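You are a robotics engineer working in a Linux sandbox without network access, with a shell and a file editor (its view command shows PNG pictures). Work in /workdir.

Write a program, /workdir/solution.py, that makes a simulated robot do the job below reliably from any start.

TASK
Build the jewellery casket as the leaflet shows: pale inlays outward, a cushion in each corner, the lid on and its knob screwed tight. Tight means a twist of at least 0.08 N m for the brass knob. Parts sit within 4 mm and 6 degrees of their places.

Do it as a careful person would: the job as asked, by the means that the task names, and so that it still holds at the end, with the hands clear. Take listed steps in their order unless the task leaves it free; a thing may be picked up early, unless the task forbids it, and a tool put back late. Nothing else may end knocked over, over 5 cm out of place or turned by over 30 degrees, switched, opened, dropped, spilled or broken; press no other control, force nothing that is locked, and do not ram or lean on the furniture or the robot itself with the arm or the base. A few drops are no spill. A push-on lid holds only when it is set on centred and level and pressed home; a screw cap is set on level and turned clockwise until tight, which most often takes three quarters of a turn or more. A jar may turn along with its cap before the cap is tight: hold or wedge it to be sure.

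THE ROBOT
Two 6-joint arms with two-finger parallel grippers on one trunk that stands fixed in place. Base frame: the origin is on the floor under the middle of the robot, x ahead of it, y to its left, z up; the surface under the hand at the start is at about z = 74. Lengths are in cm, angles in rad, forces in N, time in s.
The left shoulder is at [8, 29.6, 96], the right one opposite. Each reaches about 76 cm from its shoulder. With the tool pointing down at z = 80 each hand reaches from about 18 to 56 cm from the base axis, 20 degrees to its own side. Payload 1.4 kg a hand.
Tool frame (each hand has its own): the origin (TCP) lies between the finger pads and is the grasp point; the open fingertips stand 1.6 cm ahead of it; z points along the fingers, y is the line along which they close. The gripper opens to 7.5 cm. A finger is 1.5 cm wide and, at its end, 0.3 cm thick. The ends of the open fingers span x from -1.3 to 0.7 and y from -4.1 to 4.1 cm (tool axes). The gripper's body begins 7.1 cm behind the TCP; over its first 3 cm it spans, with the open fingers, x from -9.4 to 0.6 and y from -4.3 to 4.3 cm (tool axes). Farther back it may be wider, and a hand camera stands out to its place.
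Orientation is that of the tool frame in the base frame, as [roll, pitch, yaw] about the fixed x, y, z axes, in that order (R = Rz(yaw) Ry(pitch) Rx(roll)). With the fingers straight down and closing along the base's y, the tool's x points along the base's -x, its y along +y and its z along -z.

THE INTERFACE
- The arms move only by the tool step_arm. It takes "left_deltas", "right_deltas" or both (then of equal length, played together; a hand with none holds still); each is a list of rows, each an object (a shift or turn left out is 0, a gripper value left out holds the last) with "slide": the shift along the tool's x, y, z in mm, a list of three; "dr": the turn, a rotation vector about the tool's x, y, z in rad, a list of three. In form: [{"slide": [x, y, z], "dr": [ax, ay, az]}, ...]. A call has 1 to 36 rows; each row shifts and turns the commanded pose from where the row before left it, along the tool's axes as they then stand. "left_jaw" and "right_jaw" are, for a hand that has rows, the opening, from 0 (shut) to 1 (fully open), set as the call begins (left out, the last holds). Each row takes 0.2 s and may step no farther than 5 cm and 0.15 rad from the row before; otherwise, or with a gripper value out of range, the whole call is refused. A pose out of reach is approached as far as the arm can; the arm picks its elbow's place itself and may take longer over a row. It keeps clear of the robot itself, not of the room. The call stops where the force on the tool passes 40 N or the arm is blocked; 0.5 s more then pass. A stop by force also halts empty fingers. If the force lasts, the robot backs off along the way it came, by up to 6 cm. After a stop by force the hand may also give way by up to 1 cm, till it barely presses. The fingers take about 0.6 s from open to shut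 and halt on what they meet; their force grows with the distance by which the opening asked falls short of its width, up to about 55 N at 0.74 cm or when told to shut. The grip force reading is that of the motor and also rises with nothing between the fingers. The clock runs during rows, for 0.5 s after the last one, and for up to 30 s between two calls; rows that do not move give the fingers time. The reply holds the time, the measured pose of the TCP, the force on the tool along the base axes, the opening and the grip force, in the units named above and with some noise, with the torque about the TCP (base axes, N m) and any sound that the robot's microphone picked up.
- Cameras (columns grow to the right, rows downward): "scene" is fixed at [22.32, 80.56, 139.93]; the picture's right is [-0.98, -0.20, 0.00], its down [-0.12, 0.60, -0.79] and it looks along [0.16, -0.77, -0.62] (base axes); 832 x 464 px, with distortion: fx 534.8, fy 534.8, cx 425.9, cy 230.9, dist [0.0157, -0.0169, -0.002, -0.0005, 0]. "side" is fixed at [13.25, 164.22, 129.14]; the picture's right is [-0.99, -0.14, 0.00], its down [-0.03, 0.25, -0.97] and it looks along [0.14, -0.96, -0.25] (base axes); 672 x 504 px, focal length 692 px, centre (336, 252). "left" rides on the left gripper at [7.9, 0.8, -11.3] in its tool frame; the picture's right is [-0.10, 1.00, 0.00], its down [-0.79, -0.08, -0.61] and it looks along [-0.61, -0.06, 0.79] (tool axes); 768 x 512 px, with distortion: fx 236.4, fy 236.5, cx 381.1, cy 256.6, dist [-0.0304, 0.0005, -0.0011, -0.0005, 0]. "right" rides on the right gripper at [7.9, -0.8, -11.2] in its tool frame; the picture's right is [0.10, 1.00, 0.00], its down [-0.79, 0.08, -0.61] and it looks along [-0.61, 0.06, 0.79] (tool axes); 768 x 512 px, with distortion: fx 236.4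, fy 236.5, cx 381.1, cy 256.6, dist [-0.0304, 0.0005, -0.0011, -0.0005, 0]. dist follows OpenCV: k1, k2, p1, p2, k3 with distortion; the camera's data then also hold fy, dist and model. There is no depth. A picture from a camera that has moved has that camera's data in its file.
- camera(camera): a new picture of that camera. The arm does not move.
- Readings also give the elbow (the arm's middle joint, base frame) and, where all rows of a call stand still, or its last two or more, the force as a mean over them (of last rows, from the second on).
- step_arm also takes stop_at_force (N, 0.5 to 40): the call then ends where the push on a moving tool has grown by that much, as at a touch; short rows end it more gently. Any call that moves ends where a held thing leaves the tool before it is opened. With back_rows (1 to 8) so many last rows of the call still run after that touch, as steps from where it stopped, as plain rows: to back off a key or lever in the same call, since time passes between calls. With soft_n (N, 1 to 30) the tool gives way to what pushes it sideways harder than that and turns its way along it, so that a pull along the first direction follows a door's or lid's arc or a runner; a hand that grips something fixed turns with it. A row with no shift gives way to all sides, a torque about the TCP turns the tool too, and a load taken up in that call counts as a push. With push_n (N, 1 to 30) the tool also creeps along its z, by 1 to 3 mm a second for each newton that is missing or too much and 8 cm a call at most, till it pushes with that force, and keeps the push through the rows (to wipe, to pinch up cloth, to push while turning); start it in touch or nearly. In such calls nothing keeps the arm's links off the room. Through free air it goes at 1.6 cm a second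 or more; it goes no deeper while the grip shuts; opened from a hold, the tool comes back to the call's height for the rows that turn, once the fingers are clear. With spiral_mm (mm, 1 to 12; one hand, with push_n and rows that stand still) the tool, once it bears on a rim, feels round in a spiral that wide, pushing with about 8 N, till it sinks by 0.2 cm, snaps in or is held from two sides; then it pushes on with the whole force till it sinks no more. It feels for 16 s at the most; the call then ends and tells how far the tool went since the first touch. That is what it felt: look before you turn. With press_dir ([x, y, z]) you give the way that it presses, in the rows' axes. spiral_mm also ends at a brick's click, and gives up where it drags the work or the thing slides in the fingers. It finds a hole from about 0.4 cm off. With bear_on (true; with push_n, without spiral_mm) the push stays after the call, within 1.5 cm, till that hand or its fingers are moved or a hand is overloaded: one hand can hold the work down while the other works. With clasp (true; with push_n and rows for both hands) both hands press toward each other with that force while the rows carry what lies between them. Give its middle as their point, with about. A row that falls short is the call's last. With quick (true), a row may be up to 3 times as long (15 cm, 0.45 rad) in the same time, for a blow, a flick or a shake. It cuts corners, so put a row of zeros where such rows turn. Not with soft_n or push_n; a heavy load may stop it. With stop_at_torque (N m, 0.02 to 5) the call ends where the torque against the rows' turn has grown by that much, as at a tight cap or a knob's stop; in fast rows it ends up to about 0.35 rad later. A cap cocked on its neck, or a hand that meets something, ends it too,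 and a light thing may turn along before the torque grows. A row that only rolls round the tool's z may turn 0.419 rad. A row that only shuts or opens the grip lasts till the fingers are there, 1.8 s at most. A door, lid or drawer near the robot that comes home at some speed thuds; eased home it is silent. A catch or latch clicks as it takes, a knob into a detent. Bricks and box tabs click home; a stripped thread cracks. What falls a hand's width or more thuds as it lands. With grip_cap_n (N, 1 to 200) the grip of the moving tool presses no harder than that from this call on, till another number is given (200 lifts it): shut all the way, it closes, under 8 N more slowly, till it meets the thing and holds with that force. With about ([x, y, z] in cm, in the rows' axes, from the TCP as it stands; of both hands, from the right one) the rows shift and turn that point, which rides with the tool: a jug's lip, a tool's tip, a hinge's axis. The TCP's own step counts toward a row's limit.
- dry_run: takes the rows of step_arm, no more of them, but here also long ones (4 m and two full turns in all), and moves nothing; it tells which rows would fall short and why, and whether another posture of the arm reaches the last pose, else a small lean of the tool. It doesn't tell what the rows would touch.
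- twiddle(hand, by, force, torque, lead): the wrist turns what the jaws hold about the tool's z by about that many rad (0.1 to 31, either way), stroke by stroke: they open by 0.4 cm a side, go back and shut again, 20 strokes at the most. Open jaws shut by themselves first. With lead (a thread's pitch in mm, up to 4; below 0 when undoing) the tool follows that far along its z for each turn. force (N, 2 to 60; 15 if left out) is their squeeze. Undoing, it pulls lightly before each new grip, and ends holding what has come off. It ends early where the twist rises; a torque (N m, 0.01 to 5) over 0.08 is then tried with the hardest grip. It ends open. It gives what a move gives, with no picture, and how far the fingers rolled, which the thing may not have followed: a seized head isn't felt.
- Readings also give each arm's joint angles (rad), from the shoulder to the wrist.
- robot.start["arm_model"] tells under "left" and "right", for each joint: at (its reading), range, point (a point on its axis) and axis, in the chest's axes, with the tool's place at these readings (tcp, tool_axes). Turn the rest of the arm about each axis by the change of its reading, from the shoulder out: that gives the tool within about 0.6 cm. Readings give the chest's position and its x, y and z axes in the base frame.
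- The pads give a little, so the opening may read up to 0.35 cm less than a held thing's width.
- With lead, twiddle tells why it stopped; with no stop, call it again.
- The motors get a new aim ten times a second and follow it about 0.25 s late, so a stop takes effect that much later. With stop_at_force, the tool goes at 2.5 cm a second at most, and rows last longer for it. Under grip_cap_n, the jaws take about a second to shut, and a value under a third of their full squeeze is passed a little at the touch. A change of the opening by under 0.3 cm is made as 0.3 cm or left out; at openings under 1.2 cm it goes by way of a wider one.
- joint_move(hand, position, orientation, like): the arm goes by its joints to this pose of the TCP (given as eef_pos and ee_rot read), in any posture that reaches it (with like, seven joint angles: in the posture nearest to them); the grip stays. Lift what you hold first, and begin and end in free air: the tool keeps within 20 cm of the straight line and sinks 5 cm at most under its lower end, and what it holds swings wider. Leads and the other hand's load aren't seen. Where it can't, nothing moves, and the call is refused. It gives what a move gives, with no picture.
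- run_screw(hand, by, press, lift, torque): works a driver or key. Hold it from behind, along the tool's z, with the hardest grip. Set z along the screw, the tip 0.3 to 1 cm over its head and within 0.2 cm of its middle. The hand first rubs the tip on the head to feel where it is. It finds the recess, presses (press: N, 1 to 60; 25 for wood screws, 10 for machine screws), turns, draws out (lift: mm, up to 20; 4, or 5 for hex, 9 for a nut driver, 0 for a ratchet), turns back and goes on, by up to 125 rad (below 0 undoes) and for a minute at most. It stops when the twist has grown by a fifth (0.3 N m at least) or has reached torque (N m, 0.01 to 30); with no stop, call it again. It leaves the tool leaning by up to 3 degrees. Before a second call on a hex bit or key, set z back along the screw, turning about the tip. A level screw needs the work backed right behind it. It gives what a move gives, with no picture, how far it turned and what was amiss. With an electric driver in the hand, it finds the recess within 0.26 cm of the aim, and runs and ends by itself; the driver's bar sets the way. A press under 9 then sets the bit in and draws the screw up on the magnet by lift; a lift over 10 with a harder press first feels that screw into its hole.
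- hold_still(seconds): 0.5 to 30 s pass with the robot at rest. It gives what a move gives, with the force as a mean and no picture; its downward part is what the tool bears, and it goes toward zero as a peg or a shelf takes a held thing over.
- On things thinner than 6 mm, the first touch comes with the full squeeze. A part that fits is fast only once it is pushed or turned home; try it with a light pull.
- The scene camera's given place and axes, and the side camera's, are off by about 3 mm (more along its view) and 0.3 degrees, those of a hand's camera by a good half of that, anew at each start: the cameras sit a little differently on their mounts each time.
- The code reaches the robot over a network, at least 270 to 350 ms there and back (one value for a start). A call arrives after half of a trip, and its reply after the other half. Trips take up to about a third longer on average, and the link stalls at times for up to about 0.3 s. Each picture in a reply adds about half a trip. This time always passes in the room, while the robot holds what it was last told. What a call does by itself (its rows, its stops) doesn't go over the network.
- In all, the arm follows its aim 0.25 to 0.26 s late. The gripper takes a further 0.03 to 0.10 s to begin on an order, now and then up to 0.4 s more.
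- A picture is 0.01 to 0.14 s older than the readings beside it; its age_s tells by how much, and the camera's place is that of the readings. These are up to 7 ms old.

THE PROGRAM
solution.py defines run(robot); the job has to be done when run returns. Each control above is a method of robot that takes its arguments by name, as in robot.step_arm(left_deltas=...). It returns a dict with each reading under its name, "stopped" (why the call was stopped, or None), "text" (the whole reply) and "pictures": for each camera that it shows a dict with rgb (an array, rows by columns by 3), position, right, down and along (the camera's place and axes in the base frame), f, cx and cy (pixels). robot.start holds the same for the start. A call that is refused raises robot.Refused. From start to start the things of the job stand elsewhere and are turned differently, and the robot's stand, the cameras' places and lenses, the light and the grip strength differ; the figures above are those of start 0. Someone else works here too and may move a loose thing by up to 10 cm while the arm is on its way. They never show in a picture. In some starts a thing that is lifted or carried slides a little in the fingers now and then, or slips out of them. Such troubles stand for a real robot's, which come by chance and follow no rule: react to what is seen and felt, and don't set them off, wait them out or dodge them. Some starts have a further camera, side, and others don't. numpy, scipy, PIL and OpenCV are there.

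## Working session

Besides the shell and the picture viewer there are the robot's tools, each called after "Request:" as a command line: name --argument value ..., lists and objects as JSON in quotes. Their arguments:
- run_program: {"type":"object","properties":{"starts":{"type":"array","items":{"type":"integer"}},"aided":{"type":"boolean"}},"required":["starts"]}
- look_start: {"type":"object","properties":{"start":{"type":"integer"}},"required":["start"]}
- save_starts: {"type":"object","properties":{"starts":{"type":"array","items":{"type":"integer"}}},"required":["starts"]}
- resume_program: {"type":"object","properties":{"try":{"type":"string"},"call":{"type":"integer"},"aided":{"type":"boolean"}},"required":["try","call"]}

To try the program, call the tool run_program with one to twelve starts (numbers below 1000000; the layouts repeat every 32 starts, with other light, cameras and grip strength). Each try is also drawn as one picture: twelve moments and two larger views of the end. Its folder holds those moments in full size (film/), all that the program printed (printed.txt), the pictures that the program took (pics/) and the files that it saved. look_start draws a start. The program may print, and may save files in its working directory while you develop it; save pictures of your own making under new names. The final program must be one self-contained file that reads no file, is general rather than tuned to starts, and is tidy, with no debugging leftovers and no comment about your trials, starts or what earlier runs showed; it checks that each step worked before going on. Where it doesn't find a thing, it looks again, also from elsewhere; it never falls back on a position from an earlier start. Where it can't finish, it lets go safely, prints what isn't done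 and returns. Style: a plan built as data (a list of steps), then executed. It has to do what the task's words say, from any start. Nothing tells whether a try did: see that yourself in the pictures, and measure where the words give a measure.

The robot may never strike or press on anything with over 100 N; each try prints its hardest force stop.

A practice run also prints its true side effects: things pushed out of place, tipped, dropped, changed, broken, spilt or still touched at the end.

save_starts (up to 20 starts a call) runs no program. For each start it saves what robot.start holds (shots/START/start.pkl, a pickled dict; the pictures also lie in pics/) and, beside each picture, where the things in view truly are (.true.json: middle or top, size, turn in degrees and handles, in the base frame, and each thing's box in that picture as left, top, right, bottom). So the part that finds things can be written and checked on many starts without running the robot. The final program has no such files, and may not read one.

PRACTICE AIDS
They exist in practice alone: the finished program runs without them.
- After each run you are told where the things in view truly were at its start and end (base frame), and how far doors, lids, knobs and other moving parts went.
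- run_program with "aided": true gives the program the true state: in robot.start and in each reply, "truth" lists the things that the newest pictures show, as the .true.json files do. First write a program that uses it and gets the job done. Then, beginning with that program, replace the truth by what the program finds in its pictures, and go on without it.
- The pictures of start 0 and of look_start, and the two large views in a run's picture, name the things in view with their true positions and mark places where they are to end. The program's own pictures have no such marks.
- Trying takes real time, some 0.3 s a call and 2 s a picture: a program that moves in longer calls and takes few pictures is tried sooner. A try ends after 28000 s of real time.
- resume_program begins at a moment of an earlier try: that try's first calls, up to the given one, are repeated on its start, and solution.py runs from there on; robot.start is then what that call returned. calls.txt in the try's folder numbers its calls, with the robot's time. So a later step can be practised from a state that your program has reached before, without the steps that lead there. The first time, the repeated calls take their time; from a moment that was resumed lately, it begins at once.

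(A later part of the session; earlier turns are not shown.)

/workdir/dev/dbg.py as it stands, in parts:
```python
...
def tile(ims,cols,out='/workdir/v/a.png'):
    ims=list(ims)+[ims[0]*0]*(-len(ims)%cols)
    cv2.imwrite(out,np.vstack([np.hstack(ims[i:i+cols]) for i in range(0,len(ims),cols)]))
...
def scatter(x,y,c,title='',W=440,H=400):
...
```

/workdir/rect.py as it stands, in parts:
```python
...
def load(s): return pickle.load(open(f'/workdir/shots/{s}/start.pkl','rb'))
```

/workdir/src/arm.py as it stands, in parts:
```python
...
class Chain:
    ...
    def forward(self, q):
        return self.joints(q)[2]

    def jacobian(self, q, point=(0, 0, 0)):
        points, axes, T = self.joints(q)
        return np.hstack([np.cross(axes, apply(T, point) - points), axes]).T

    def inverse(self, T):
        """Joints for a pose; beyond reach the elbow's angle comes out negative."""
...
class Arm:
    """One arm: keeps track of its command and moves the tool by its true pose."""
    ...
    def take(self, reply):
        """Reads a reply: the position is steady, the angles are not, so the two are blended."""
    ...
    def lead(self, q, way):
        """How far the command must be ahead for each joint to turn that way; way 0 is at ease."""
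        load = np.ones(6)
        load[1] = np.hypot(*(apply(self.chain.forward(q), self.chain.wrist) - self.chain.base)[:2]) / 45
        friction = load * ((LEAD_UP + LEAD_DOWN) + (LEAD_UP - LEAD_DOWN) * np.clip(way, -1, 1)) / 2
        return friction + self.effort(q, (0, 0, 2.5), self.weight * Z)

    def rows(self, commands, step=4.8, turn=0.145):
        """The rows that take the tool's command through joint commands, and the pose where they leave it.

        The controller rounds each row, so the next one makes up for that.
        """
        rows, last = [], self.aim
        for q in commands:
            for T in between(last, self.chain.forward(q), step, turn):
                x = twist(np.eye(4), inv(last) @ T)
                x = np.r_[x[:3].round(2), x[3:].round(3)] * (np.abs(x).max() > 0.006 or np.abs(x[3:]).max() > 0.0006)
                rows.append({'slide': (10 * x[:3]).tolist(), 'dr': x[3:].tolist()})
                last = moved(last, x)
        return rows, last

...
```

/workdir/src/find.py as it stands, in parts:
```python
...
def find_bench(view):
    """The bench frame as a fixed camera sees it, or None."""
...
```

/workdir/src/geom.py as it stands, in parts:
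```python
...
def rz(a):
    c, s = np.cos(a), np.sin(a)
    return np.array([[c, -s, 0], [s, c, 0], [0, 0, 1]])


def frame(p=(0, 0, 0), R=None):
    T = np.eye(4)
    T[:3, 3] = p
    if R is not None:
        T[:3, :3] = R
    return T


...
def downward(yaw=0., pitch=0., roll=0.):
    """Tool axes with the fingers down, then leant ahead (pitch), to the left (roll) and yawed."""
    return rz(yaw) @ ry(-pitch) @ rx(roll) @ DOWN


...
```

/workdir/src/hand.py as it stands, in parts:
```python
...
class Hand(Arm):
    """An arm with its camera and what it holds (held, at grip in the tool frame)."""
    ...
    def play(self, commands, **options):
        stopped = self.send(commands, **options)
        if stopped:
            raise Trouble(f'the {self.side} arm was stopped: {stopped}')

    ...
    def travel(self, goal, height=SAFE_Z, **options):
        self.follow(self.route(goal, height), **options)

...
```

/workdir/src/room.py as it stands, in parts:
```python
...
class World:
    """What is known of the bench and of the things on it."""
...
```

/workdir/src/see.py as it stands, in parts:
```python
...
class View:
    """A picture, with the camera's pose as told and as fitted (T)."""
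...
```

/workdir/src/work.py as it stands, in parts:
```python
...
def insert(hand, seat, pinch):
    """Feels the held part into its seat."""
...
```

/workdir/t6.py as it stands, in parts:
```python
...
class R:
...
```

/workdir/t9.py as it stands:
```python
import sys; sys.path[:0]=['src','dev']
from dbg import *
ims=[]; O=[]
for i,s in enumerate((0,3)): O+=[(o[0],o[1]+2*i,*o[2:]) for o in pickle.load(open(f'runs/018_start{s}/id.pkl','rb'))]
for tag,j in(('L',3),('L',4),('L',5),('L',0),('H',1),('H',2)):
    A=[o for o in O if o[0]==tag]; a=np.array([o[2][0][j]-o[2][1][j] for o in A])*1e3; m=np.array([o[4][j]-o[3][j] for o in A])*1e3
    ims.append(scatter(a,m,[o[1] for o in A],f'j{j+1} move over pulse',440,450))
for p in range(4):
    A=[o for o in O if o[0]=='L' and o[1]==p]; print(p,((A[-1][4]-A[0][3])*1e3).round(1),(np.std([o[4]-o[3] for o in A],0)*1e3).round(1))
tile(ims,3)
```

```bash
cd /workdir; cat runs/018_start0/probe.txt; tail -4 runs/018_start3/probe.txt; sed -i 's/015_start/018_start/' t9.py; python t9.py
```

```text
start [ 0.   0.2 -0.4]
0 0 [-0.4  0.  -1.2]
0.04 0 [-0.4  0.  -1.2]
0.06 0 [1.4 1.  0.8]
0.14 0 [1.4 1.  0.8]
0 4e-05 [-0.4  0.  -1.2]
0 0.0002 [-0.8  0.8 -1.2]
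0 0.0004 [-1.8  1.  -5.2]
0 0.0006 [-2.2  1.4 -3.2]
0 0.001 [-4.   3.  -6.4]
L [ 0.  -0.2  0. ]
H [ 0.  -0.2  0. ]
L [ 0.  -0.2  0. ]
H [ 0.  -0.2  0. ]
L [-1.   0.  -0.8]
H [-1.  0.  0.]
L [ 0.  -0.4  0. ]
H [ 0.  -0.4  1. ]
0 [16.4 -2.6  6.6 -0.9 10.9 18.1] [2.7 0.8 1.2 5.9 3.4 7.7]
1 [ -5.4  -6.1   9.1 -19.7 -14.2  -3.1] [2.8 0.7 3.2 6.7 4.1 7.6]
2 [-9.7 -2.  -5.8 -2.   0.6 -8.4] [4.  0.7 2.9 7.7 3.9 7.8]
3 [ -2.7   1.1  -5.6   5.4 -14.6 -13.8] [3.2 1.4 7.5 7.4 4.5 8.3]
```

View /workdir/v/a.png

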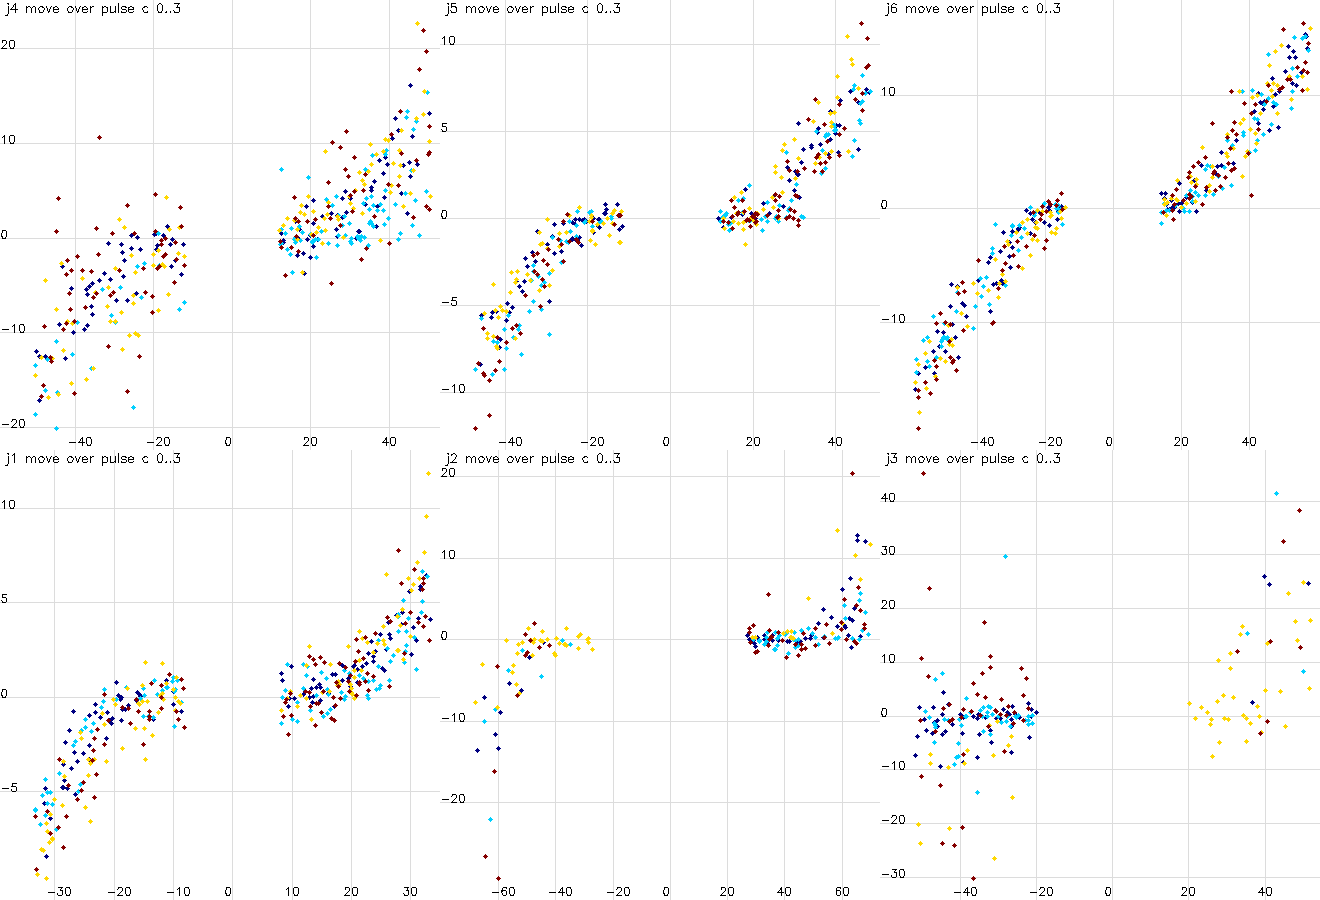

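```bash
cd /workdir; sed -i 's/x\[3:\].round(3)\] \* (np.abs(x).max() > 0.006 or np.abs(x\[3:\]).max() > 0.0006)/x[3:].round(4)] * (np.abs(x).max() > 0.006 or np.abs(x[3:]).max() > 0.0001)/' src/arm.py; cat > t9.py <<'EOF'
from t6 import *
ims=[]; O=[]; r=R(0); a=Arm(r,'left')
for i,s in enumerate((0,3)): O+=[(o[0],o[1]+2*i,*o[2:]) for o in pickle.load(open(f'runs/018_start{s}/id.pkl','rb'))]
for p in range(4):
    A=[o for o in O if o[0]=='L' and o[1]==p]; P=np.array([o[2][0]-o[2][1] for o in A])*1e3; M=np.array([o[4]-o[3] for o in A])*1e3
    q=A[0][3]; J=a.chain.jacobian(q,(0,0,5)); rad=rz(q[0])[:,0]; g=rad@J[:3]-rad@J[:3,1]/J[2,1]*J[2]; print(p,q,g,J[2])
    G=np.array([o[2][1]-o[3] for o in A])*1e3
    ims+=[scatter(P[:,3],M@g/100,M[:,2],'radial mm over j4 pulse; j3 move',440,300),scatter(P[:,3],M[:,2],G[:,2],'j3 move over j4 pulse; j3 gap',440,300),scatter(np.arange(len(A)),G[:,2],P[:,3],'j3 gap',440,300)]
tile(ims,3)
EOF
python t9.py
```

```text
0 [-0.52   0.924  0.612  1.679 -0.021 -0.22 ] [  1.415   0.    -22.157 -30.513   0.315  -0.95 ] [ -0.    -39.879 -18.807   6.397  -1.412  -0.022]
1 [-0.655  1.051  0.399  1.443  0.175  0.941] [ -7.262   0.    -18.236 -26.873  -3.36    3.045] [ -0.    -52.36  -29.446  -4.413   7.038   1.312]
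2 [-0.525  0.918  0.618  1.675 -0.021 -0.22 ] [  1.416   0.    -22.204 -30.489   0.317  -0.952] [ -0.    -39.889 -18.915   6.289  -1.412  -0.025]
3 [-0.655  1.052  0.395  1.444  0.175  0.937] [ -7.257   0.    -18.184 -26.859  -3.364   3.031] [ -0.    -52.418 -29.491  -4.467   7.029   1.321]
```

View /workdir/v/a.png

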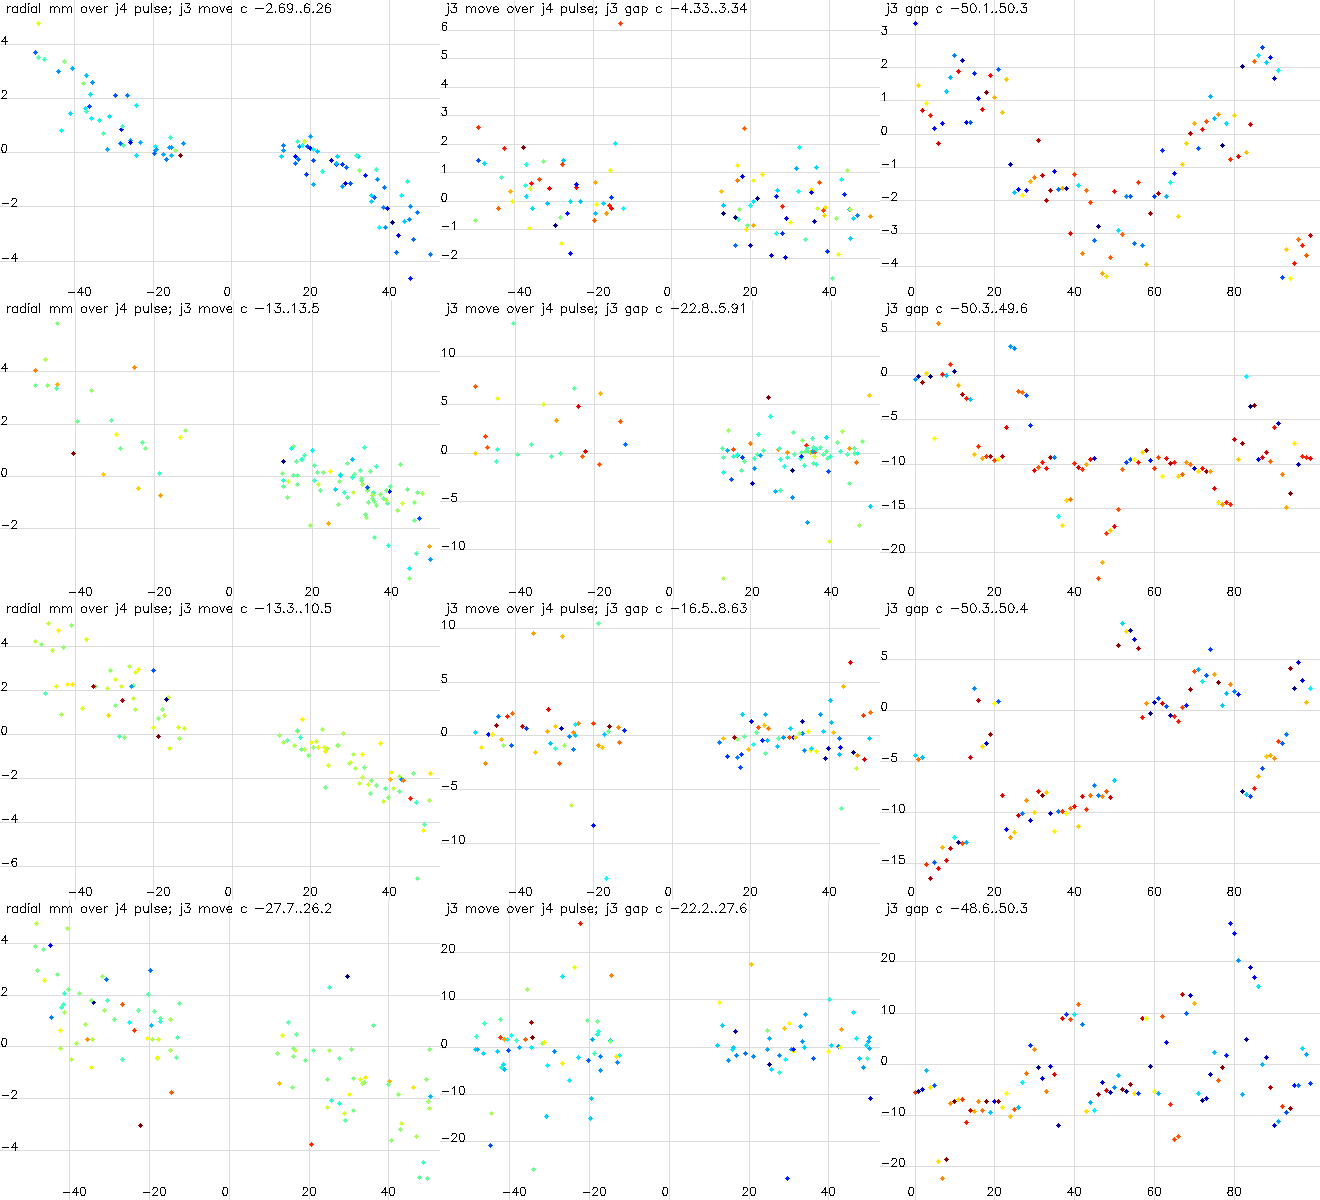

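```bash
cd /workdir; cat > t9.py <<'EOF'
from t6 import *
ims=[]; O=[]
for i,s in enumerate((0,3)):
    r=R(s); a=Arm(r,'left')
    O+=[(o[0],o[1]+2*i,*o[2:],a) for o in pickle.load(open(f'runs/018_start{s}/id.pkl','rb'))]
def real(a,c,g,off=0):
    T=a.chain.forward(c); T[:3,3]=np.round((T[:3,3]+off)/g)*g-off; return a.chain.inverse(T)
for p in range(4):
    A=[o for o in O if o[0]=='L' and o[1]==p]; M=np.array([o[4]-o[3] for o in A])*1e3; a=A[0][-1]
    for g in(.05,.1,.2,.25):
        E=np.array([real(a,o[2][1],g)-o[2][1] for o in A])*1e3; E0=np.array([real(a,o[2][0],g)-o[2][0] for o in A])*1e3
        print(p,g,np.corrcoef(E[:,2],M[:,2])[0,1].round(2),np.corrcoef(E0[:,2],M[:,2])[0,1].round(2),E[:,2].std().round(1))
    G=np.array([real(a,o[2][1],.1)-o[3] for o in A])*1e3
    ims+=[scatter(G[:,2],M[:,2],np.arange(len(A)),'j3 move over rounded gap',330,300)]
tile(ims,4)
EOF
python t9.py
```

```text
0 0.05 -0.1 0.09 1.8
0 0.1 -0.05 0.07 3.9
0 0.2 0.01 0.1 7.7
0 0.25 0.03 -0.11 8.9
1 0.05 0.08 0.16 2.8
1 0.1 -0.28 -0.17 5.2
1 0.2 0.04 -0.02 9.4
1 0.25 0.11 -0.06 14.0
2 0.05 0.09 0.02 1.8
2 0.1 -0.03 -0.02 3.3
2 0.2 -0.01 -0.06 7.6
2 0.25 -0.1 0.1 9.6
3 0.05 -0.13 0.03 2.8
3 0.1 0.14 0.01 5.6
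3 0.2 0.05 -0.02 11.8
3 0.25 0.04 0.0 12.4
```

```bash
cd /workdir; cat >> t9.py <<'EOF'
print()
for p in range(4):
    A=[o for o in O if o[0]=='L' and o[1]==p]; M=np.array([o[4]-o[3] for o in A])*1e3; a=A[0][-1]; Q=np.array([o[4] for o in A])
    P=np.array([a.chain.forward(o[2][1])[:3,3] for o in A]); Ji=np.linalg.inv(a.chain.jacobian(A[0][3]))
    print(p,'dq3/dp',Ji[2,:3],'dq3/drot',Ji[2,3:])
    for name,Y_ in(('move',M[:,2]),('q',Q[:,2]-Q[:,2].mean())):
      for ax in range(3):
        gs=np.arange(.04,.5,.0005); pw=[abs((Y_*np.exp(2j*np.pi*P[:,ax]/g)).mean())/Y_.std() for g in gs]; print('  ',name,ax,gs[np.argmax(pw)].round(3),np.max(pw).round(2),'at .1:',pw[120].round(2),end=';')
      print()
A=[o for o in O if o[0]=='L' and o[1]==3]
for o in A[60:95]: print(((o[2][0]-o[2][1])*1e3).round(),((o[2][1]-o[3])*1e3).round(),((o[4]-o[3])*1e3).round())
EOF
python t9.py | tail -48
```

```text
0 dq3/dp [-0.105  0.06  -0.044] dq3/drot [-1.332 -2.228  0.175]
   move 0 0.247 0.22 at .1: 0.1;   move 1 0.09 0.17 at .1: 0.1;   move 2 0.048 0.14 at .1: 0.07;
   q 0 0.084 0.23 at .1: 0.01;   q 1 0.088 0.24 at .1: 0.07;   q 2 0.28 0.36 at .1: 0.1;
1 dq3/dp [-0.144  0.117 -0.063] dq3/drot [-2.421 -3.789 -1.439]
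   move 0 0.077 0.23 at .1: 0.06;   move 1 0.049 0.23 at .1: 0.07;   move 2 0.165 0.13 at .1: 0.11;
   q 0 0.229 0.18 at .1: 0.07;   q 1 0.046 0.27 at .1: 0.03;   q 2 0.04 0.14 at .1: 0.02;
2 dq3/dp [-0.104  0.06  -0.044] dq3/drot [-1.331 -2.2    0.174]
   move 0 0.068 0.24 at .1: 0.06;   move 1 0.046 0.2 at .1: 0.08;   move 2 0.04 0.17 at .1: 0.12;
   q 0 0.087 0.2 at .1: 0.0;   q 1 0.072 0.23 at .1: 0.07;   q 2 0.489 0.32 at .1: 0.04;
3 dq3/dp [-0.146  0.118 -0.063] dq3/drot [-2.446 -3.83  -1.451]
   move 0 0.05 0.22 at .1: 0.06;   move 1 0.065 0.25 at .1: 0.09;   move 2 0.081 0.16 at .1: 0.05;
   q 0 0.076 0.27 at .1: 0.14;   q 1 0.48 0.2 at .1: 0.04;   q 2 0.355 0.27 at .1: 0.03;
[ 27.   0.   0.  12. -19.  23.] [ 0. -0. -5. -0.  0.  0.] [ 4. -1.  0. -0. -0.  1.]
[-10.   0.   0. -20. -46.  33.] [ 0.  0. -6. -0.  0.  0.] [ -1.   3. -15.   1.  -8.   3.]
[-12.   0.   0.  30.  25.  57.] [ 0. -3.  9. -0.  0.  0.] [ 1. -1.  5.  5.  1. 12.]
[-28.   0.   0. -36. -45.  40.] [ 0. -2.  4. -0.  0.  0.] [-6. -1. 12. -6. -6.  5.]
[ 14.   0.   0.  34.  42. -20.] [ 0. -0. -8. -0.  0.  0.] [-0. -0.  7. -1.  5. -3.]
[ 14.   0.   0.  31.  20. -20.] [  0.   0. -15.  -0.   0.   0.] [-1.  0. -1.  5.  0. -3.]
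[ 32.   0.   0.  30.  38. -20.] [  0.  -0. -14.  -0.   0.   0.] [  6.   3. -28.   6.   3.  -0.]
[-18.   0.   0.  43.  15. -15.] [ 0. -3. 14. -0.  0.  0.] [-1. -2.  4.  9.  0.  1.]
[ 26.   0.   0. -27.  46.  51.] [ 0. -1. 10. -0.  0.  0.] [ 4.  1. -3.  3.  6. 11.]
[ 14.   0.   0. -41. -42. -57.] [ 0. -3. 13. -0.  0.  0.] [  2.  -1.   2.  -7.  -7. -16.]
[ 24.   0.   0.  21. -14. -51.] [ 0. -2. 12. -0.  0.  0.] [ 3. -2. 18.  0. -0. -9.]
[-14.   0.   0. -15. -38. -34.] [ 0. -0. -6. -0.  0.  0.] [-1.  1.  1. -5. -6. -7.]
[-23.   0.   0. -48.  46.  54.] [ 0. -1. -7. -0.  0.  0.] [-5.  0. -0. -9. 11. 12.]
[-15.   0.   0. -41. -32.  40.] [ 0. -2. -7. -0.  0.  0.] [-2.  0. -5. -3. -3.  1.]
[ 17.   0.   0. -42. -12.  21.] [ 0. -2. -2. -0.  0.  0.] [-1.  1. -4. -2.  0.  1.]
[ 22.   0.   0. -18. -33.  52.] [ 0. -3.  2. -0.  0.  0.] [ 1. -3.  5. -1. -3. 11.]
[ 16.   0.   0.  29. -31. -36.] [ 0.  0. -3. -0.  0.  0.] [  2.   1.  -3.  11.  -4. -10.]
[26.  0.  0. 50. 48. 34.] [ 0. -1. -1. -0.  0.  0.] [ 1.  1. -2. 20. 10.  5.]
[ 23.   0.   0. -34.  41.  30.] [ 0. -2.  2. -0.  0.  0.] [  0.   2. -26.  11.   5.   2.]
[ 19.   0.   0. -34. -42. -16.] [ 0. -4. 28. -0.  0.  0.] [ 2. -1.  2. -2. -9.  1.]
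[-33.   0.   0. -35.  20. -15.] [ 0. -3. 26. -0.  0.  0.] [-6. -1.  5.  1.  0. -0.]
[-29.   0.   0. -22. -27. -23.] [ 0. -3. 20. -0.  0.  0.] [-3. -1. 26. -6. -1. -2.]
[ 17.   0.   0. -19. -31. -17.] [ 0. -2. -6. -0.  0.  0.] [ -0.   1. -11.   5.  -3.   0.]
[ 22.   0.   0. -44.  28.  17.] [ 0. -3.  5. -0.  0.  0.] [  2.   1. -14.   4.   3.  -0.]
[ 29.   0.   0. -42.  26. -52.] [ 0. -4. 19. -0.  0.  0.] [  6.  -1.   2.  -4.   0. -10.]
[ 13.   0.   0. -36. -47. -24.] [ 0. -3. 17. -0.  0.  0.] [  2.   0.   2.  -4. -12.  -0.]
[-29.   0.   0. -14.  35.  35.] [ 0. -3. 15. -0.  0.  0.] [-7. -3. 15. -2.  7.  3.]
[-17.   0.   0. -19.  17.  41.] [ 0. -1.  0. -0.  0.  0.] [-1.  2. -1. -3.  1.  8.]
[ 28.   0.   0. -42.  46.  29.] [ 0. -3.  1. -0.  0.  0.] [ 8. -3.  6. -9.  7.  3.]
[-14.   0.   0.  46. -44. -28.] [ 0.  1. -5. -0.  0.  0.] [ -1.   1.   7.   2. -11.  -3.]
[ 31.   0.   0. -40.  19.  18.] [  0.  -1. -12.  -0.   0.   0.] [ 4.  0. -1. -9. -0.  0.]
[ -8.   0.   0. -20.  31. -32.] [  0.  -1. -11.  -0.   0.   0.] [ 0.  1. -3. -6. -0. -3.]
[-25.   0.   0.  33.  37.  15.] [ 0. -2. -8. -0.  0.  0.] [-5. -1.  1.  5.  5. -0.]
[  9.   0.   0. -29.  41. -21.] [ 0. -1. -9. -0.  0.  0.] [-2.  0. -1. -3.  4. -1.]
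[-28.   0.   0.  49. -45. -21.] [ 0. -2. -9. -0.  0.  0.] [-5. -0. -4. 22. -9.  0.]
```

```bash
cd /workdir; cat > t9.py <<'EOF'
from t6 import *
ims=[]; O=[]
for i,s in enumerate((0,3)):
    r=R(s); a=Arm(r,'left')
    O+=[(o[0],o[1]+2*i,*o[2:],a) for o in pickle.load(open(f'runs/018_start{s}/id.pkl','rb'))]
for p in range(4):
    A=[o for o in O if o[0]=='L' and o[1]==p]; M=np.array([o[4]-o[3] for o in A])*1e3; a=A[0][-1]; Q=np.array([o[4] for o in A])
    for w in(1,0):
        E=np.array([Rotation.from_matrix(a.chain.forward(o[2][w])[:3,:3]).as_euler('xyz') for o in A])
        for ax in range(3):
            gs=np.arange(.002,.03,.00002); Y_=M[:,2]; pw=[abs((Y_*np.exp(2j*np.pi*E[:,ax]/g)).mean())/Y_.std() for g in gs]; print('  ',ax,gs[np.argmax(pw)].round(4),np.max(pw).round(2),'at .01:',pw[400].round(2),end=';')
        print()
    P=np.array([o[2][0]-o[2][1] for o in A])[:,[0,3,4,5]]*30; G=np.array([o[2][1]-o[3] for o in A])[:,2]*100
    for name,F in(('lin',np.c_[P,G,np.ones(len(P))]),('quad',np.c_[P,G,np.array([P[:,i]*P[:,j] for i in range(4) for j in range(i,4)]).T,np.ones(len(P))])):
        x=np.linalg.lstsq(F,M[:,2],rcond=None)[0]; print(p,name,M[:,2].std().round(1),(M[:,2]-F@x).std().round(1),x.round(1))
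EOF
python t9.py
```

```text
   0 0.0066 0.23 at .01: 0.04;   1 0.0082 0.14 at .01: 0.1;   2 0.0024 0.23 at .01: 0.05;
   0 0.0073 0.28 at .01: 0.1;   1 0.0098 0.22 at .01: 0.21;   2 0.0042 0.22 at .01: 0.03;
0 lin 1.2 1.1 [ 0.  -0.3  0.   0.   1.7  0.2]
0 quad 1.2 1.0 [-0.1 -0.3  0.  -0.1  1.5  0.1  0.  -0.4  0.1 -0.1  0.1  0.1  0.1 -0.1  0.3 -0.3]
   0 0.0036 0.18 at .01: 0.17;   1 0.0056 0.17 at .01: 0.02;   2 0.013 0.21 at .01: 0.09;
   0 0.0026 0.25 at .01: 0.06;   1 0.0021 0.2 at .01: 0.05;   2 0.009 0.21 at .01: 0.09;
1 lin 3.2 2.9 [-0.2 -1.1 -0.3 -0.2  1.5  1.9]
1 quad 3.2 2.8 [-0.4 -1.2  0.1  0.   1.6  1.2  0.4  0.   0.2  0.5 -0.5 -0.6  0.3 -0.1 -0.2  1.2]
   0 0.0166 0.16 at .01: 0.04;   1 0.0028 0.26 at .01: 0.08;   2 0.0042 0.17 at .01: 0.09;
   0 0.0125 0.23 at .01: 0.08;   1 0.003 0.21 at .01: 0.02;   2 0.0072 0.24 at .01: 0.1;
2 lin 2.9 2.8 [ 0.2 -0.  -0.1  0.3  1.   0.4]
2 quad 2.9 2.5 [ 0.3 -0.1 -0.3  0.5  0.9 -2.6  0.1 -0.3  0.5  0.3  0.6 -0.2 -0.2 -0.8  0.3  0.7]
   0 0.0022 0.19 at .01: 0.05;   1 0.0098 0.23 at .01: 0.23;   2 0.0021 0.26 at .01: 0.17;
   0 0.0032 0.21 at .01: 0.08;   1 0.007 0.21 at .01: 0.13;   2 0.005 0.22 at .01: 0.09;
3 lin 7.5 6.4 [-2.9  0.8 -0.5 -0.3  3.4  1.1]
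3 quad 7.5 6.1 [-3.1  0.6 -0.5 -0.4  3.4  1.4  1.6 -0.1  0.6 -1.  -0.7  0.3 -1.8 -0.1  1.   2.2]
```

```bash
cd /workdir; cat > t9.py <<'EOF'
from t6 import *
ims=[]
for s in (0,3):
    c0,out=pickle.load(open(f'runs/014_start{s}/id.pkl','rb')); A=[o for o in out if o[0][0]=='A']; print(c0)
    for j in(1,2,3):
        ims.append(scatter(np.arange(len(A)),[(o[2][j]-(o[1][-1][j] if j==3 else c0[j]))*1e3 for o in A],[o[1][-1][3]+o[1][-1][4] for o in A],f'j{j+1} q - command',660,300))
tile([ims[i] for i in(0,3,1,4,2,5)],2)
EOF
python t9.py
```

```text
[-0.463  1.007  0.474  1.654  0.    -0.457]
[-0.464  0.999  0.487  1.641  0.004 -0.463]
```

View /workdir/v/a.png

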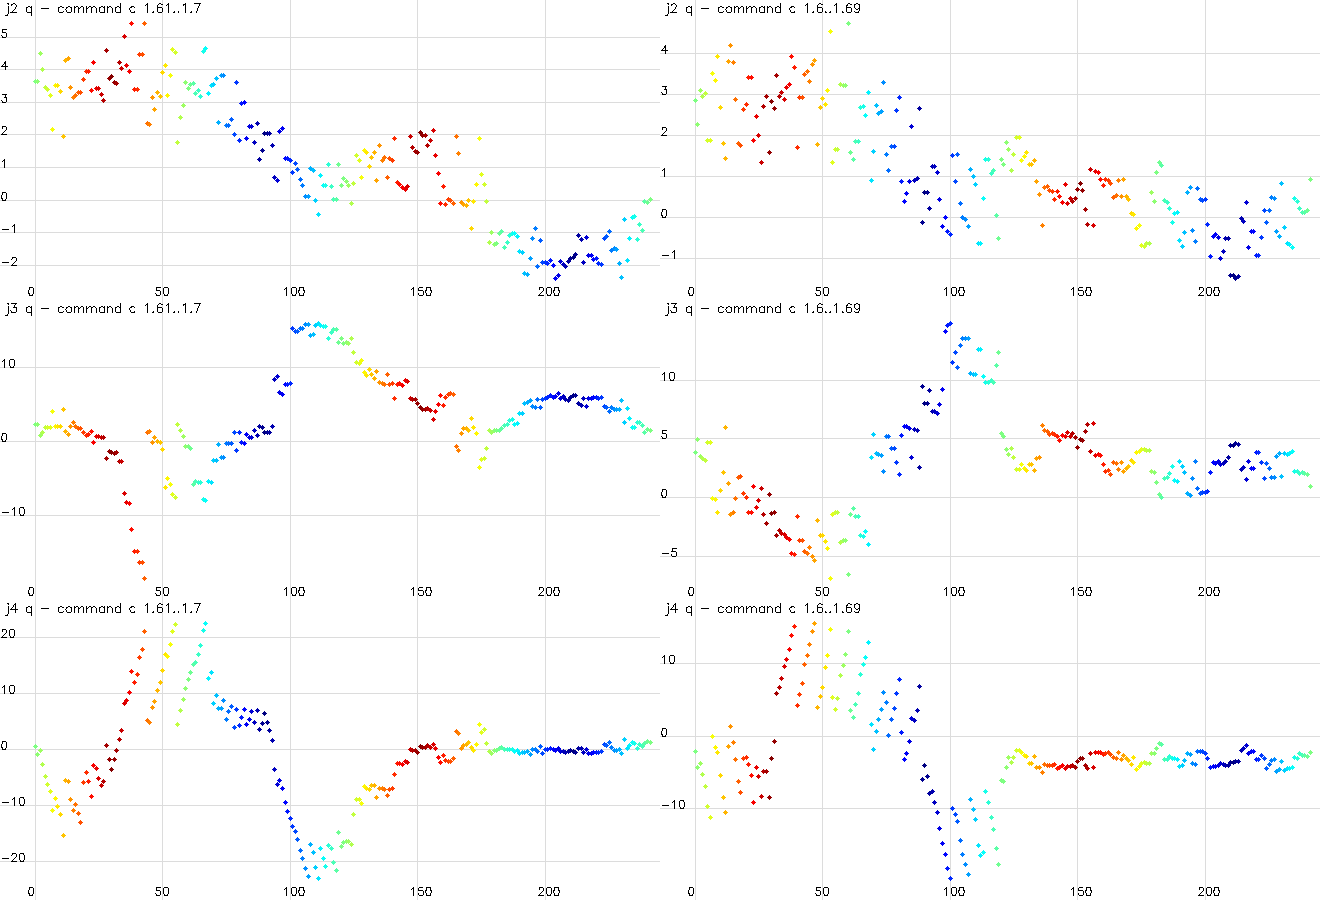

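```bash
cd /workdir; cat > dev/sysid.py <<'EOF'
import sys; sys.path.insert(0,'/workdir/src')
from hand import *
def run(robot):
    STATE['quiet']=True; out=[]
    S=find_bench(View(robot.start['pictures']['scene'])); w=World(S)
    R=Hand(robot,'right',w); R.travel(frame((27,-47,100),downward(-.3)),88)
    h=Hand(robot,'left',w); ch=h.chain
    h.travel(frame((46,8,88),downward(0,0)) if S[1,3]>5 else frame((52,3,89),downward(-1.57,0,.3)),86)
    def jm(c):
        T=ch.forward(c); like=np.insert(ch.at+ch.sign*(c-ch.q0),2,0)
        h.take(robot.joint_move(hand='left',position=T[:3,3].tolist(),orientation=Rotation.from_matrix(T[:3,:3]).as_euler('xyz').tolist(),like=like.tolist())); h.command,h.aim=c,T
    def log(tag,cs): out.append((tag,np.array(cs),h.q.copy(),h.reply['time_s'],ch.q0+ch.sign*(np.delete(h.reply['left_joint angles'],2)-ch.at)))
    q0=h.q.copy(); c0=q0+h.lead(q0,0); E=np.eye(6)
    ramp_=np.r_[np.arange(0,40,2),np.arange(40,-40,-2),np.arange(-40,1,2)]*1e-3
    for a in ramp_: jm(c0+a*E[3]); log('A4',[h.command])
    open('text.txt','w').write(h.reply['text'])
    for a in ramp_: jm(c0+a*(E[4]+E[5]+.6*E[0])); log('A156',[h.command])
    for a in ramp_: jm(c0+a*(E[1]*1.3+E[2])); log('A23',[h.command])
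    for k in range(12):
        c=c0+.002*k*E[3]; jm(c-.06*E[1]); log('up',[h.command]); h.play([c+a*E[1] for a in np.linspace(-.06,.05,6)]); log('land',[h.command])
    pickle.dump((c0,out),open('id.pkl','wb'))
EOF
cp dev/sysid.py solution.py
```

```text
(no output)
```

Request:
run_program --starts '[0,3]'

```text
start 0: the program ran to its end; ended at 308 s after 271 calls; force stops 0; side effects: none; picture: runs/019_start0/film.png
truly, at the start (base frame, cm): corner post middle [40.5, 25.8, 78.2], turned 7.0 degrees; corner post middle [26.6, 26.7, 78.2], turned -94.0 degrees; corner post middle [22.3, 26.8, 77.1], turned -10.0 degrees; corner post middle [23.7, -16.6, 77.1], turned -48.0 degrees; long side panel middle [53.4, 34.5, 77.6], turned -90.0 degrees; long side panel middle [49.1, 34.5, 77.6], turned -90.0 degrees; short end panel middle [44.8, 34.5, 77.6], turned -90.0 degrees; short end panel middle [40.5, 34.5, 77.6], turned -90.0 degrees; long divider middle [36.2, 34.5, 76.8], turned -90.0 degrees; cross divider middle [31.9, 34.5, 76.8], turned -90.0 degrees; cross divider middle [27.6, 34.5, 76.8], turned -90.0 degrees; red velvet cushion middle [37.4, -18.9, 76.5], turned 177.0 degrees; red velvet cushion middle [28.7, -28.7, 76.0], turned 53.0 degrees; red velvet cushion middle [25.0, -7.8, 76.5], turned 69.0 degrees; red velvet cushion middle [23.4, 8.8, 76.2], turned 131.0 degrees; casket lid middle [48.7, -15.0, 77.5], turned -90.0 degrees
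truly, at the end (base frame, cm): corner post middle [40.5, 25.8, 78.2], turned 7.0 degrees; corner post middle [26.6, 26.7, 78.2], turned -94.0 degrees; corner post middle [22.3, 26.8, 77.1], turned -10.0 degrees; corner post middle [23.7, -16.6, 77.1], turned -48.0 degrees; long side panel middle [53.4, 34.5, 77.6], turned -90.0 degrees; long side panel middle [49.1, 34.5, 77.6], turned -90.0 degrees; short end panel middle [44.8, 34.5, 77.6], turned -90.0 degrees; short end panel middle [40.5, 34.5, 77.6], turned -90.0 degrees; long divider middle [36.2, 34.5, 76.8], turned -90.0 degrees; cross divider middle [31.9, 34.5, 76.8], turned -90.0 degrees; cross divider middle [27.6, 34.5, 76.8], turned -90.0 degrees; red velvet cushion middle [37.4, -18.9, 76.5], turned 177.0 degrees; red velvet cushion middle [28.7, -28.7, 76.0], turned 53.0 degrees; red velvet cushion middle [25.0, -7.8, 76.5], turned 69.0 degrees; red velvet cushion middle [23.4, 8.8, 76.2], turned 131.0 degrees; casket lid middle [48.7, -15.0, 77.5], turned -90.0 degrees

start 3: the program ran to its end; ended at 307 s after 271 calls; force stops 0; side effects: none; picture: runs/019_start3/film.png
truly, at the start (base frame, cm): corner post middle [26.8, 10.6, 77.1], turned 128.0 degrees; corner post middle [27.0, 1.5, 77.1], turned -111.0 degrees; corner post middle [31.1, -7.4, 78.2], turned 57.0 degrees; corner post middle [36.1, 14.5, 78.2], turned 32.0 degrees; long side panel middle [58.4, 24.5, 77.6], turned -90.0 degrees; long side panel middle [54.1, 24.5, 77.6], turned -90.0 degrees; short end panel middle [49.8, 24.5, 77.6], turned -90.0 degrees; short end panel middle [45.5, 24.5, 77.6], turned -90.0 degrees; long divider middle [41.2, 24.5, 76.8], turned -90.0 degrees; cross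 divider middle [36.9, 24.5, 76.8], turned -90.0 degrees; cross divider middle [32.6, 24.5, 76.8], turned -90.0 degrees; red velvet cushion middle [34.5, -38.0, 76.2], turned -117.0 degrees; red velvet cushion middle [42.6, -24.7, 76.5], turned -143.0 degrees; red velvet cushion middle [27.2, -21.2, 75.9], turned 161.0 degrees; red velvet cushion middle [30.9, -30.6, 76.5], turned 178.0 degrees; casket lid middle [53.7, -25.0, 77.5], turned -90.0 degrees
truly, at the end (base frame, cm): corner post middle [26.8, 10.6, 77.1], turned 128.0 degrees; corner post middle [27.0, 1.5, 77.1], turned -111.0 degrees; corner post middle [31.1, -7.4, 78.2], turned 57.0 degrees; corner post middle [36.1, 14.5, 78.2], turned 32.0 degrees; long side panel middle [58.4, 24.5, 77.6], turned -90.0 degrees; long side panel middle [54.1, 24.5, 77.6], turned -90.0 degrees; short end panel middle [49.8, 24.5, 77.6], turned -90.0 degrees; short end panel middle [45.5, 24.5, 77.6], turned -90.0 degrees; long divider middle [41.2, 24.5, 76.8], turned -90.0 degrees; cross divider middle [36.9, 24.5, 76.8], turned -90.0 degrees; cross divider middle [32.6, 24.5, 76.8], turned -90.0 degrees; red velvet cushion middle [34.5, -38.0, 76.2], turned -117.0 degrees; red velvet cushion middle [42.6, -24.7, 76.5], turned -143.0 degrees; red velvet cushion middle [27.2, -21.2, 75.9], turned 161.0 degrees; red velvet cushion middle [30.9, -30.6, 76.5], turned 178.0 degrees; casket lid middle [53.7, -25.0, 77.5], turned -90.0 degrees
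```

```bash
cd /workdir; cat runs/019_start0/text.txt | head -20; cat > t9.py <<'EOF'
from t6 import *
ims=[]
for s in (0,3):
    c0,out=pickle.load(open(f'runs/019_start{s}/id.pkl','rb')); A=[o for o in out if o[0][0]=='A']; print(c0,np.diff([o[3] for o in A]).mean(),np.mean([o[4]-o[2] for o in A],0)*1e3,np.std([o[4]-o[2] for o in A],0)*1e3)
    for j in range(6):
        ims.append(scatter(np.arange(len(A)),[(o[2][j]-o[1][-1][j])*1e3 for o in A],[o[1][-1][j] for o in A],f'j{j+1} q - command',660,200))
    U=np.array([o[2] for o in out if o[0]=='up']); D=np.array([o[2] for o in out if o[0]=='land']); print(((D-U)*1e3).T.round())
tile([ims[i//2+6*(i%2)] for i in range(12)],2)
EOF
python t9.py
```

```text
time_s: 96.0
left_eef_pos: [46.16, 7.83, 88.04]
left_ee_rot: [-3.133, 0.012, 3.135]
left_contact_force: [7.8, -3.8, 1.9]
left_torque: [-0.02, -0.04, 0.0]
left_finger_gap: 7.49
left_finger_force: 0.1
left_joint angles: [0.463, 1.004, 0.0, 0.73, 1.393, 1.569, 0.456]
left_elbow: [27.69, 19.21, 110.21]
right_eef_pos: [26.95, -47.22, 100.35]
right_ee_rot: [3.141, 0.013, 2.84]
right_contact_force: [1.9, 0.1, 0.4]
right_torque: [-0.01, 0.06, -0.03]
right_finger_gap: 7.49
right_finger_force: 0.1
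right_joint angles: [-0.637, 0.145, 0.0, 1.574, 1.41, 1.567, -0.333]
right_elbow: [10.68, -33.5, 122.12]
chest position: [0.0, 0.01, 96.0]
chest axes: [[1.0, 0.0, 0.0], [0.0, 1.0, 0.0], [0.0, 0.0, 1.0]][-0.462  1.003  0.484  1.648 -0.003 -0.457] 1.0661157024793388 [ 0.268  0.189  0.168  0.026  0.075 -0.045] [0.564 0.552 0.484 0.544 0.474 0.388]
[[-0. -0. -1. -1.  1.  1.  0. -1.  1.  2. -0. -0.]
 [53. 50. 42. 43. 52. 54. 41. 47. 40. 42. 38. 42.]
 [ 1.  0.  1.  1. -2.  2.  1.  0. -1. -1.  1. -3.]
 [ 1.  2.  1.  1.  4.  5.  3.  0.  5.  1.  0.  3.]
 [ 1.  1.  1.  1.  1.  1.  1.  1.  1.  0.  2.  2.]
 [ 1.  0. -1. -1. -1.  1.  0. -1. -0. -0.  0.  1.]]
[-0.656  1.05   0.386  1.451  0.176  0.941] 1.0623966942148761 [ 0.103 -0.055  0.416  0.422 -0.125 -0.12 ] [0.659 0.536 0.405 0.502 0.423 0.424]
[[ 1. -1.  1. -1. -2. -2. -2.  1. -0.  0.  0. -0.]
 [28. 33. 38. 27. 46. 26. 48. 45. 23. 33. 36. 32.]
 [18. -8. -4.  2.  1.  8.  8.  2. 15. -2. -5.  5.]
 [-3.  4.  3. -1.  1. -1.  0.  1. -6.  5.  3. -1.]
 [ 0.  0.  0.  1.  1.  2.  2.  1.  1.  0.  1. -0.]
 [-1. -1.  0. -0. -0. -0. -1.  1.  0.  1.  1. -0.]]
```

View /workdir/v/a.png

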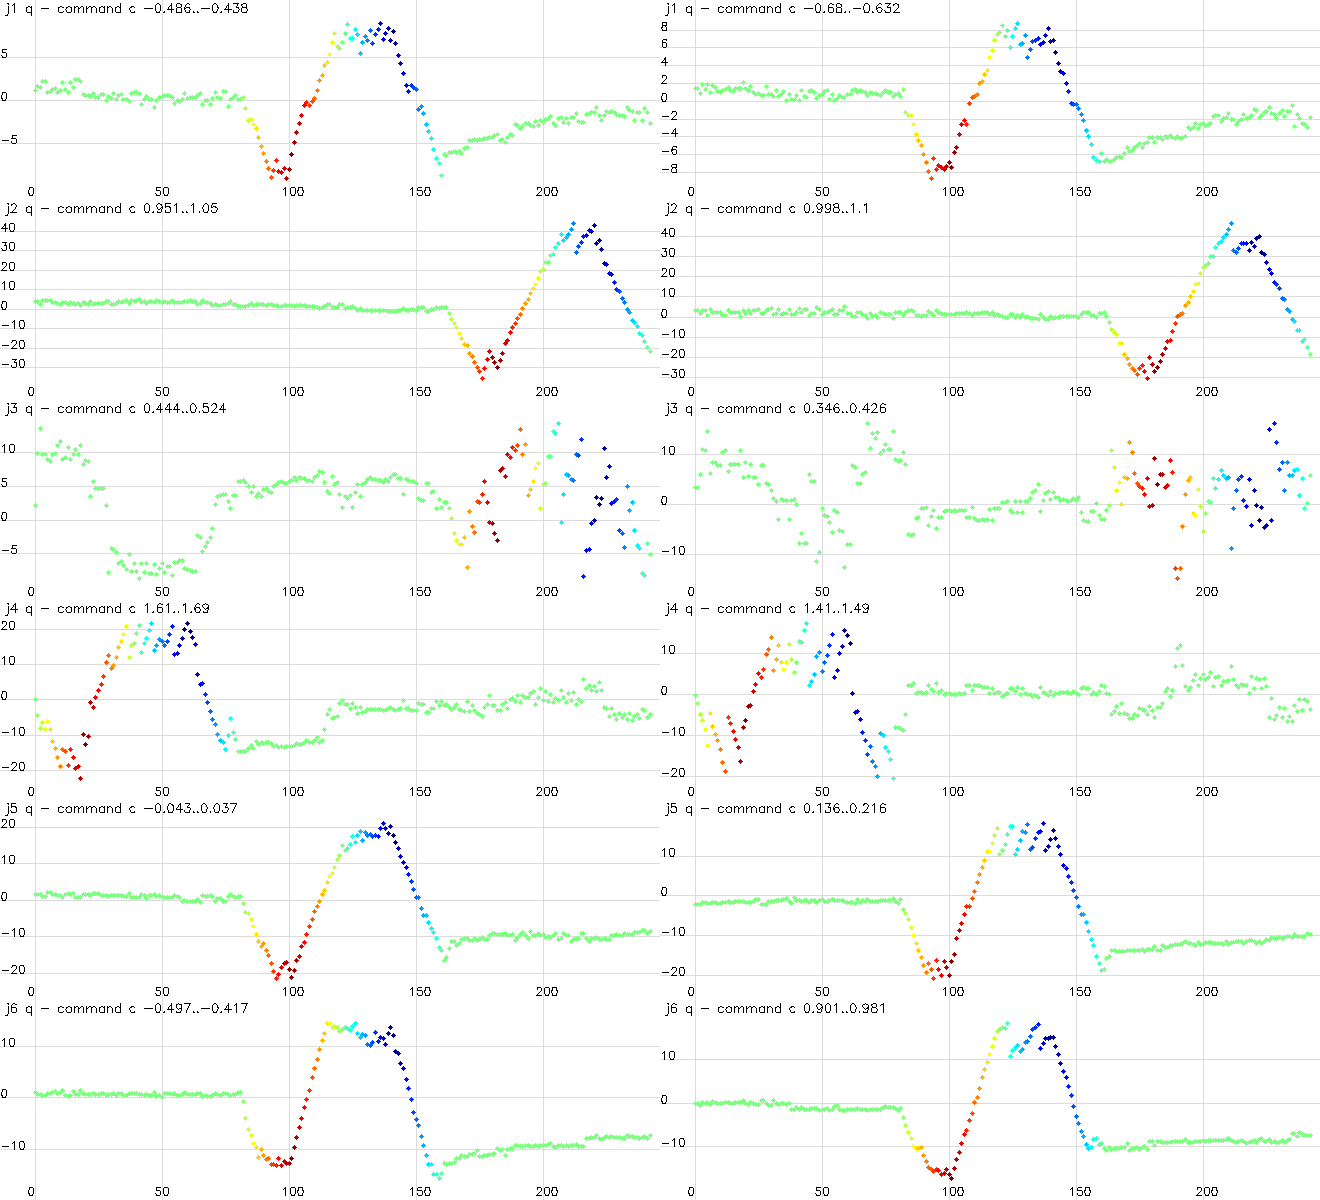

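```bash
cd /workdir; cat > dev/sysid.py <<'EOF'
import sys; sys.path.insert(0,'/workdir/src')
from hand import *
def run(robot):
    STATE['quiet']=True; out=[]
    S=find_bench(View(robot.start['pictures']['scene'])); w=World(S)
    R=Hand(robot,'right',w); R.travel(frame((27,-47,100),downward(-.3)),88)
    h=Hand(robot,'left',w); ch=h.chain
    h.travel(frame((46,8,88),downward(0,0)) if S[1,3]>5 else frame((52,3,89),downward(-1.57,0,.3)),86)
    def log(tag,cs): out.append((tag,np.array(cs),h.q.copy(),h.reply['time_s'],ch.q0+ch.sign*(np.delete(h.reply['left_joint angles'],2)-ch.at)))
    q0=h.q.copy(); c0=q0+h.lead(q0,0); E=np.eye(6)
    def dith(c,n=4): return [c+.005*E[0]*(-1)**i for i in range(n)]+[c]
    ramp_=np.r_[np.arange(0,40,2),np.arange(40,-40,-2),np.arange(-40,1,2)]*1e-3
    for a in ramp_: h.play(dith(c0+a*E[3])); log('A4',[h.command])
    for a in ramp_: h.play(dith(c0+a*(E[4]+E[5]))); log('A156',[h.command])
    for a in ramp_: h.play(dith(c0+a*(E[1]*1.3+E[2]))); log('A23',[h.command])
    for k in range(12):
        c=c0+.002*k*E[3]; h.play(dith(c-.06*E[1])); log('up',[h.command]); h.play([c+a*E[1]+.005*E[0]*(-1)**i for i,a in enumerate(np.linspace(-.06,.05,12))]+dith(c+.05*E[1],2)); log('land',[h.command])
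    pickle.dump((c0,out),open('id.pkl','wb'))
EOF
cp dev/sysid.py solution.py; sed -i 's/019_start/020_start/' t9.py
```

```text
(no output)
```

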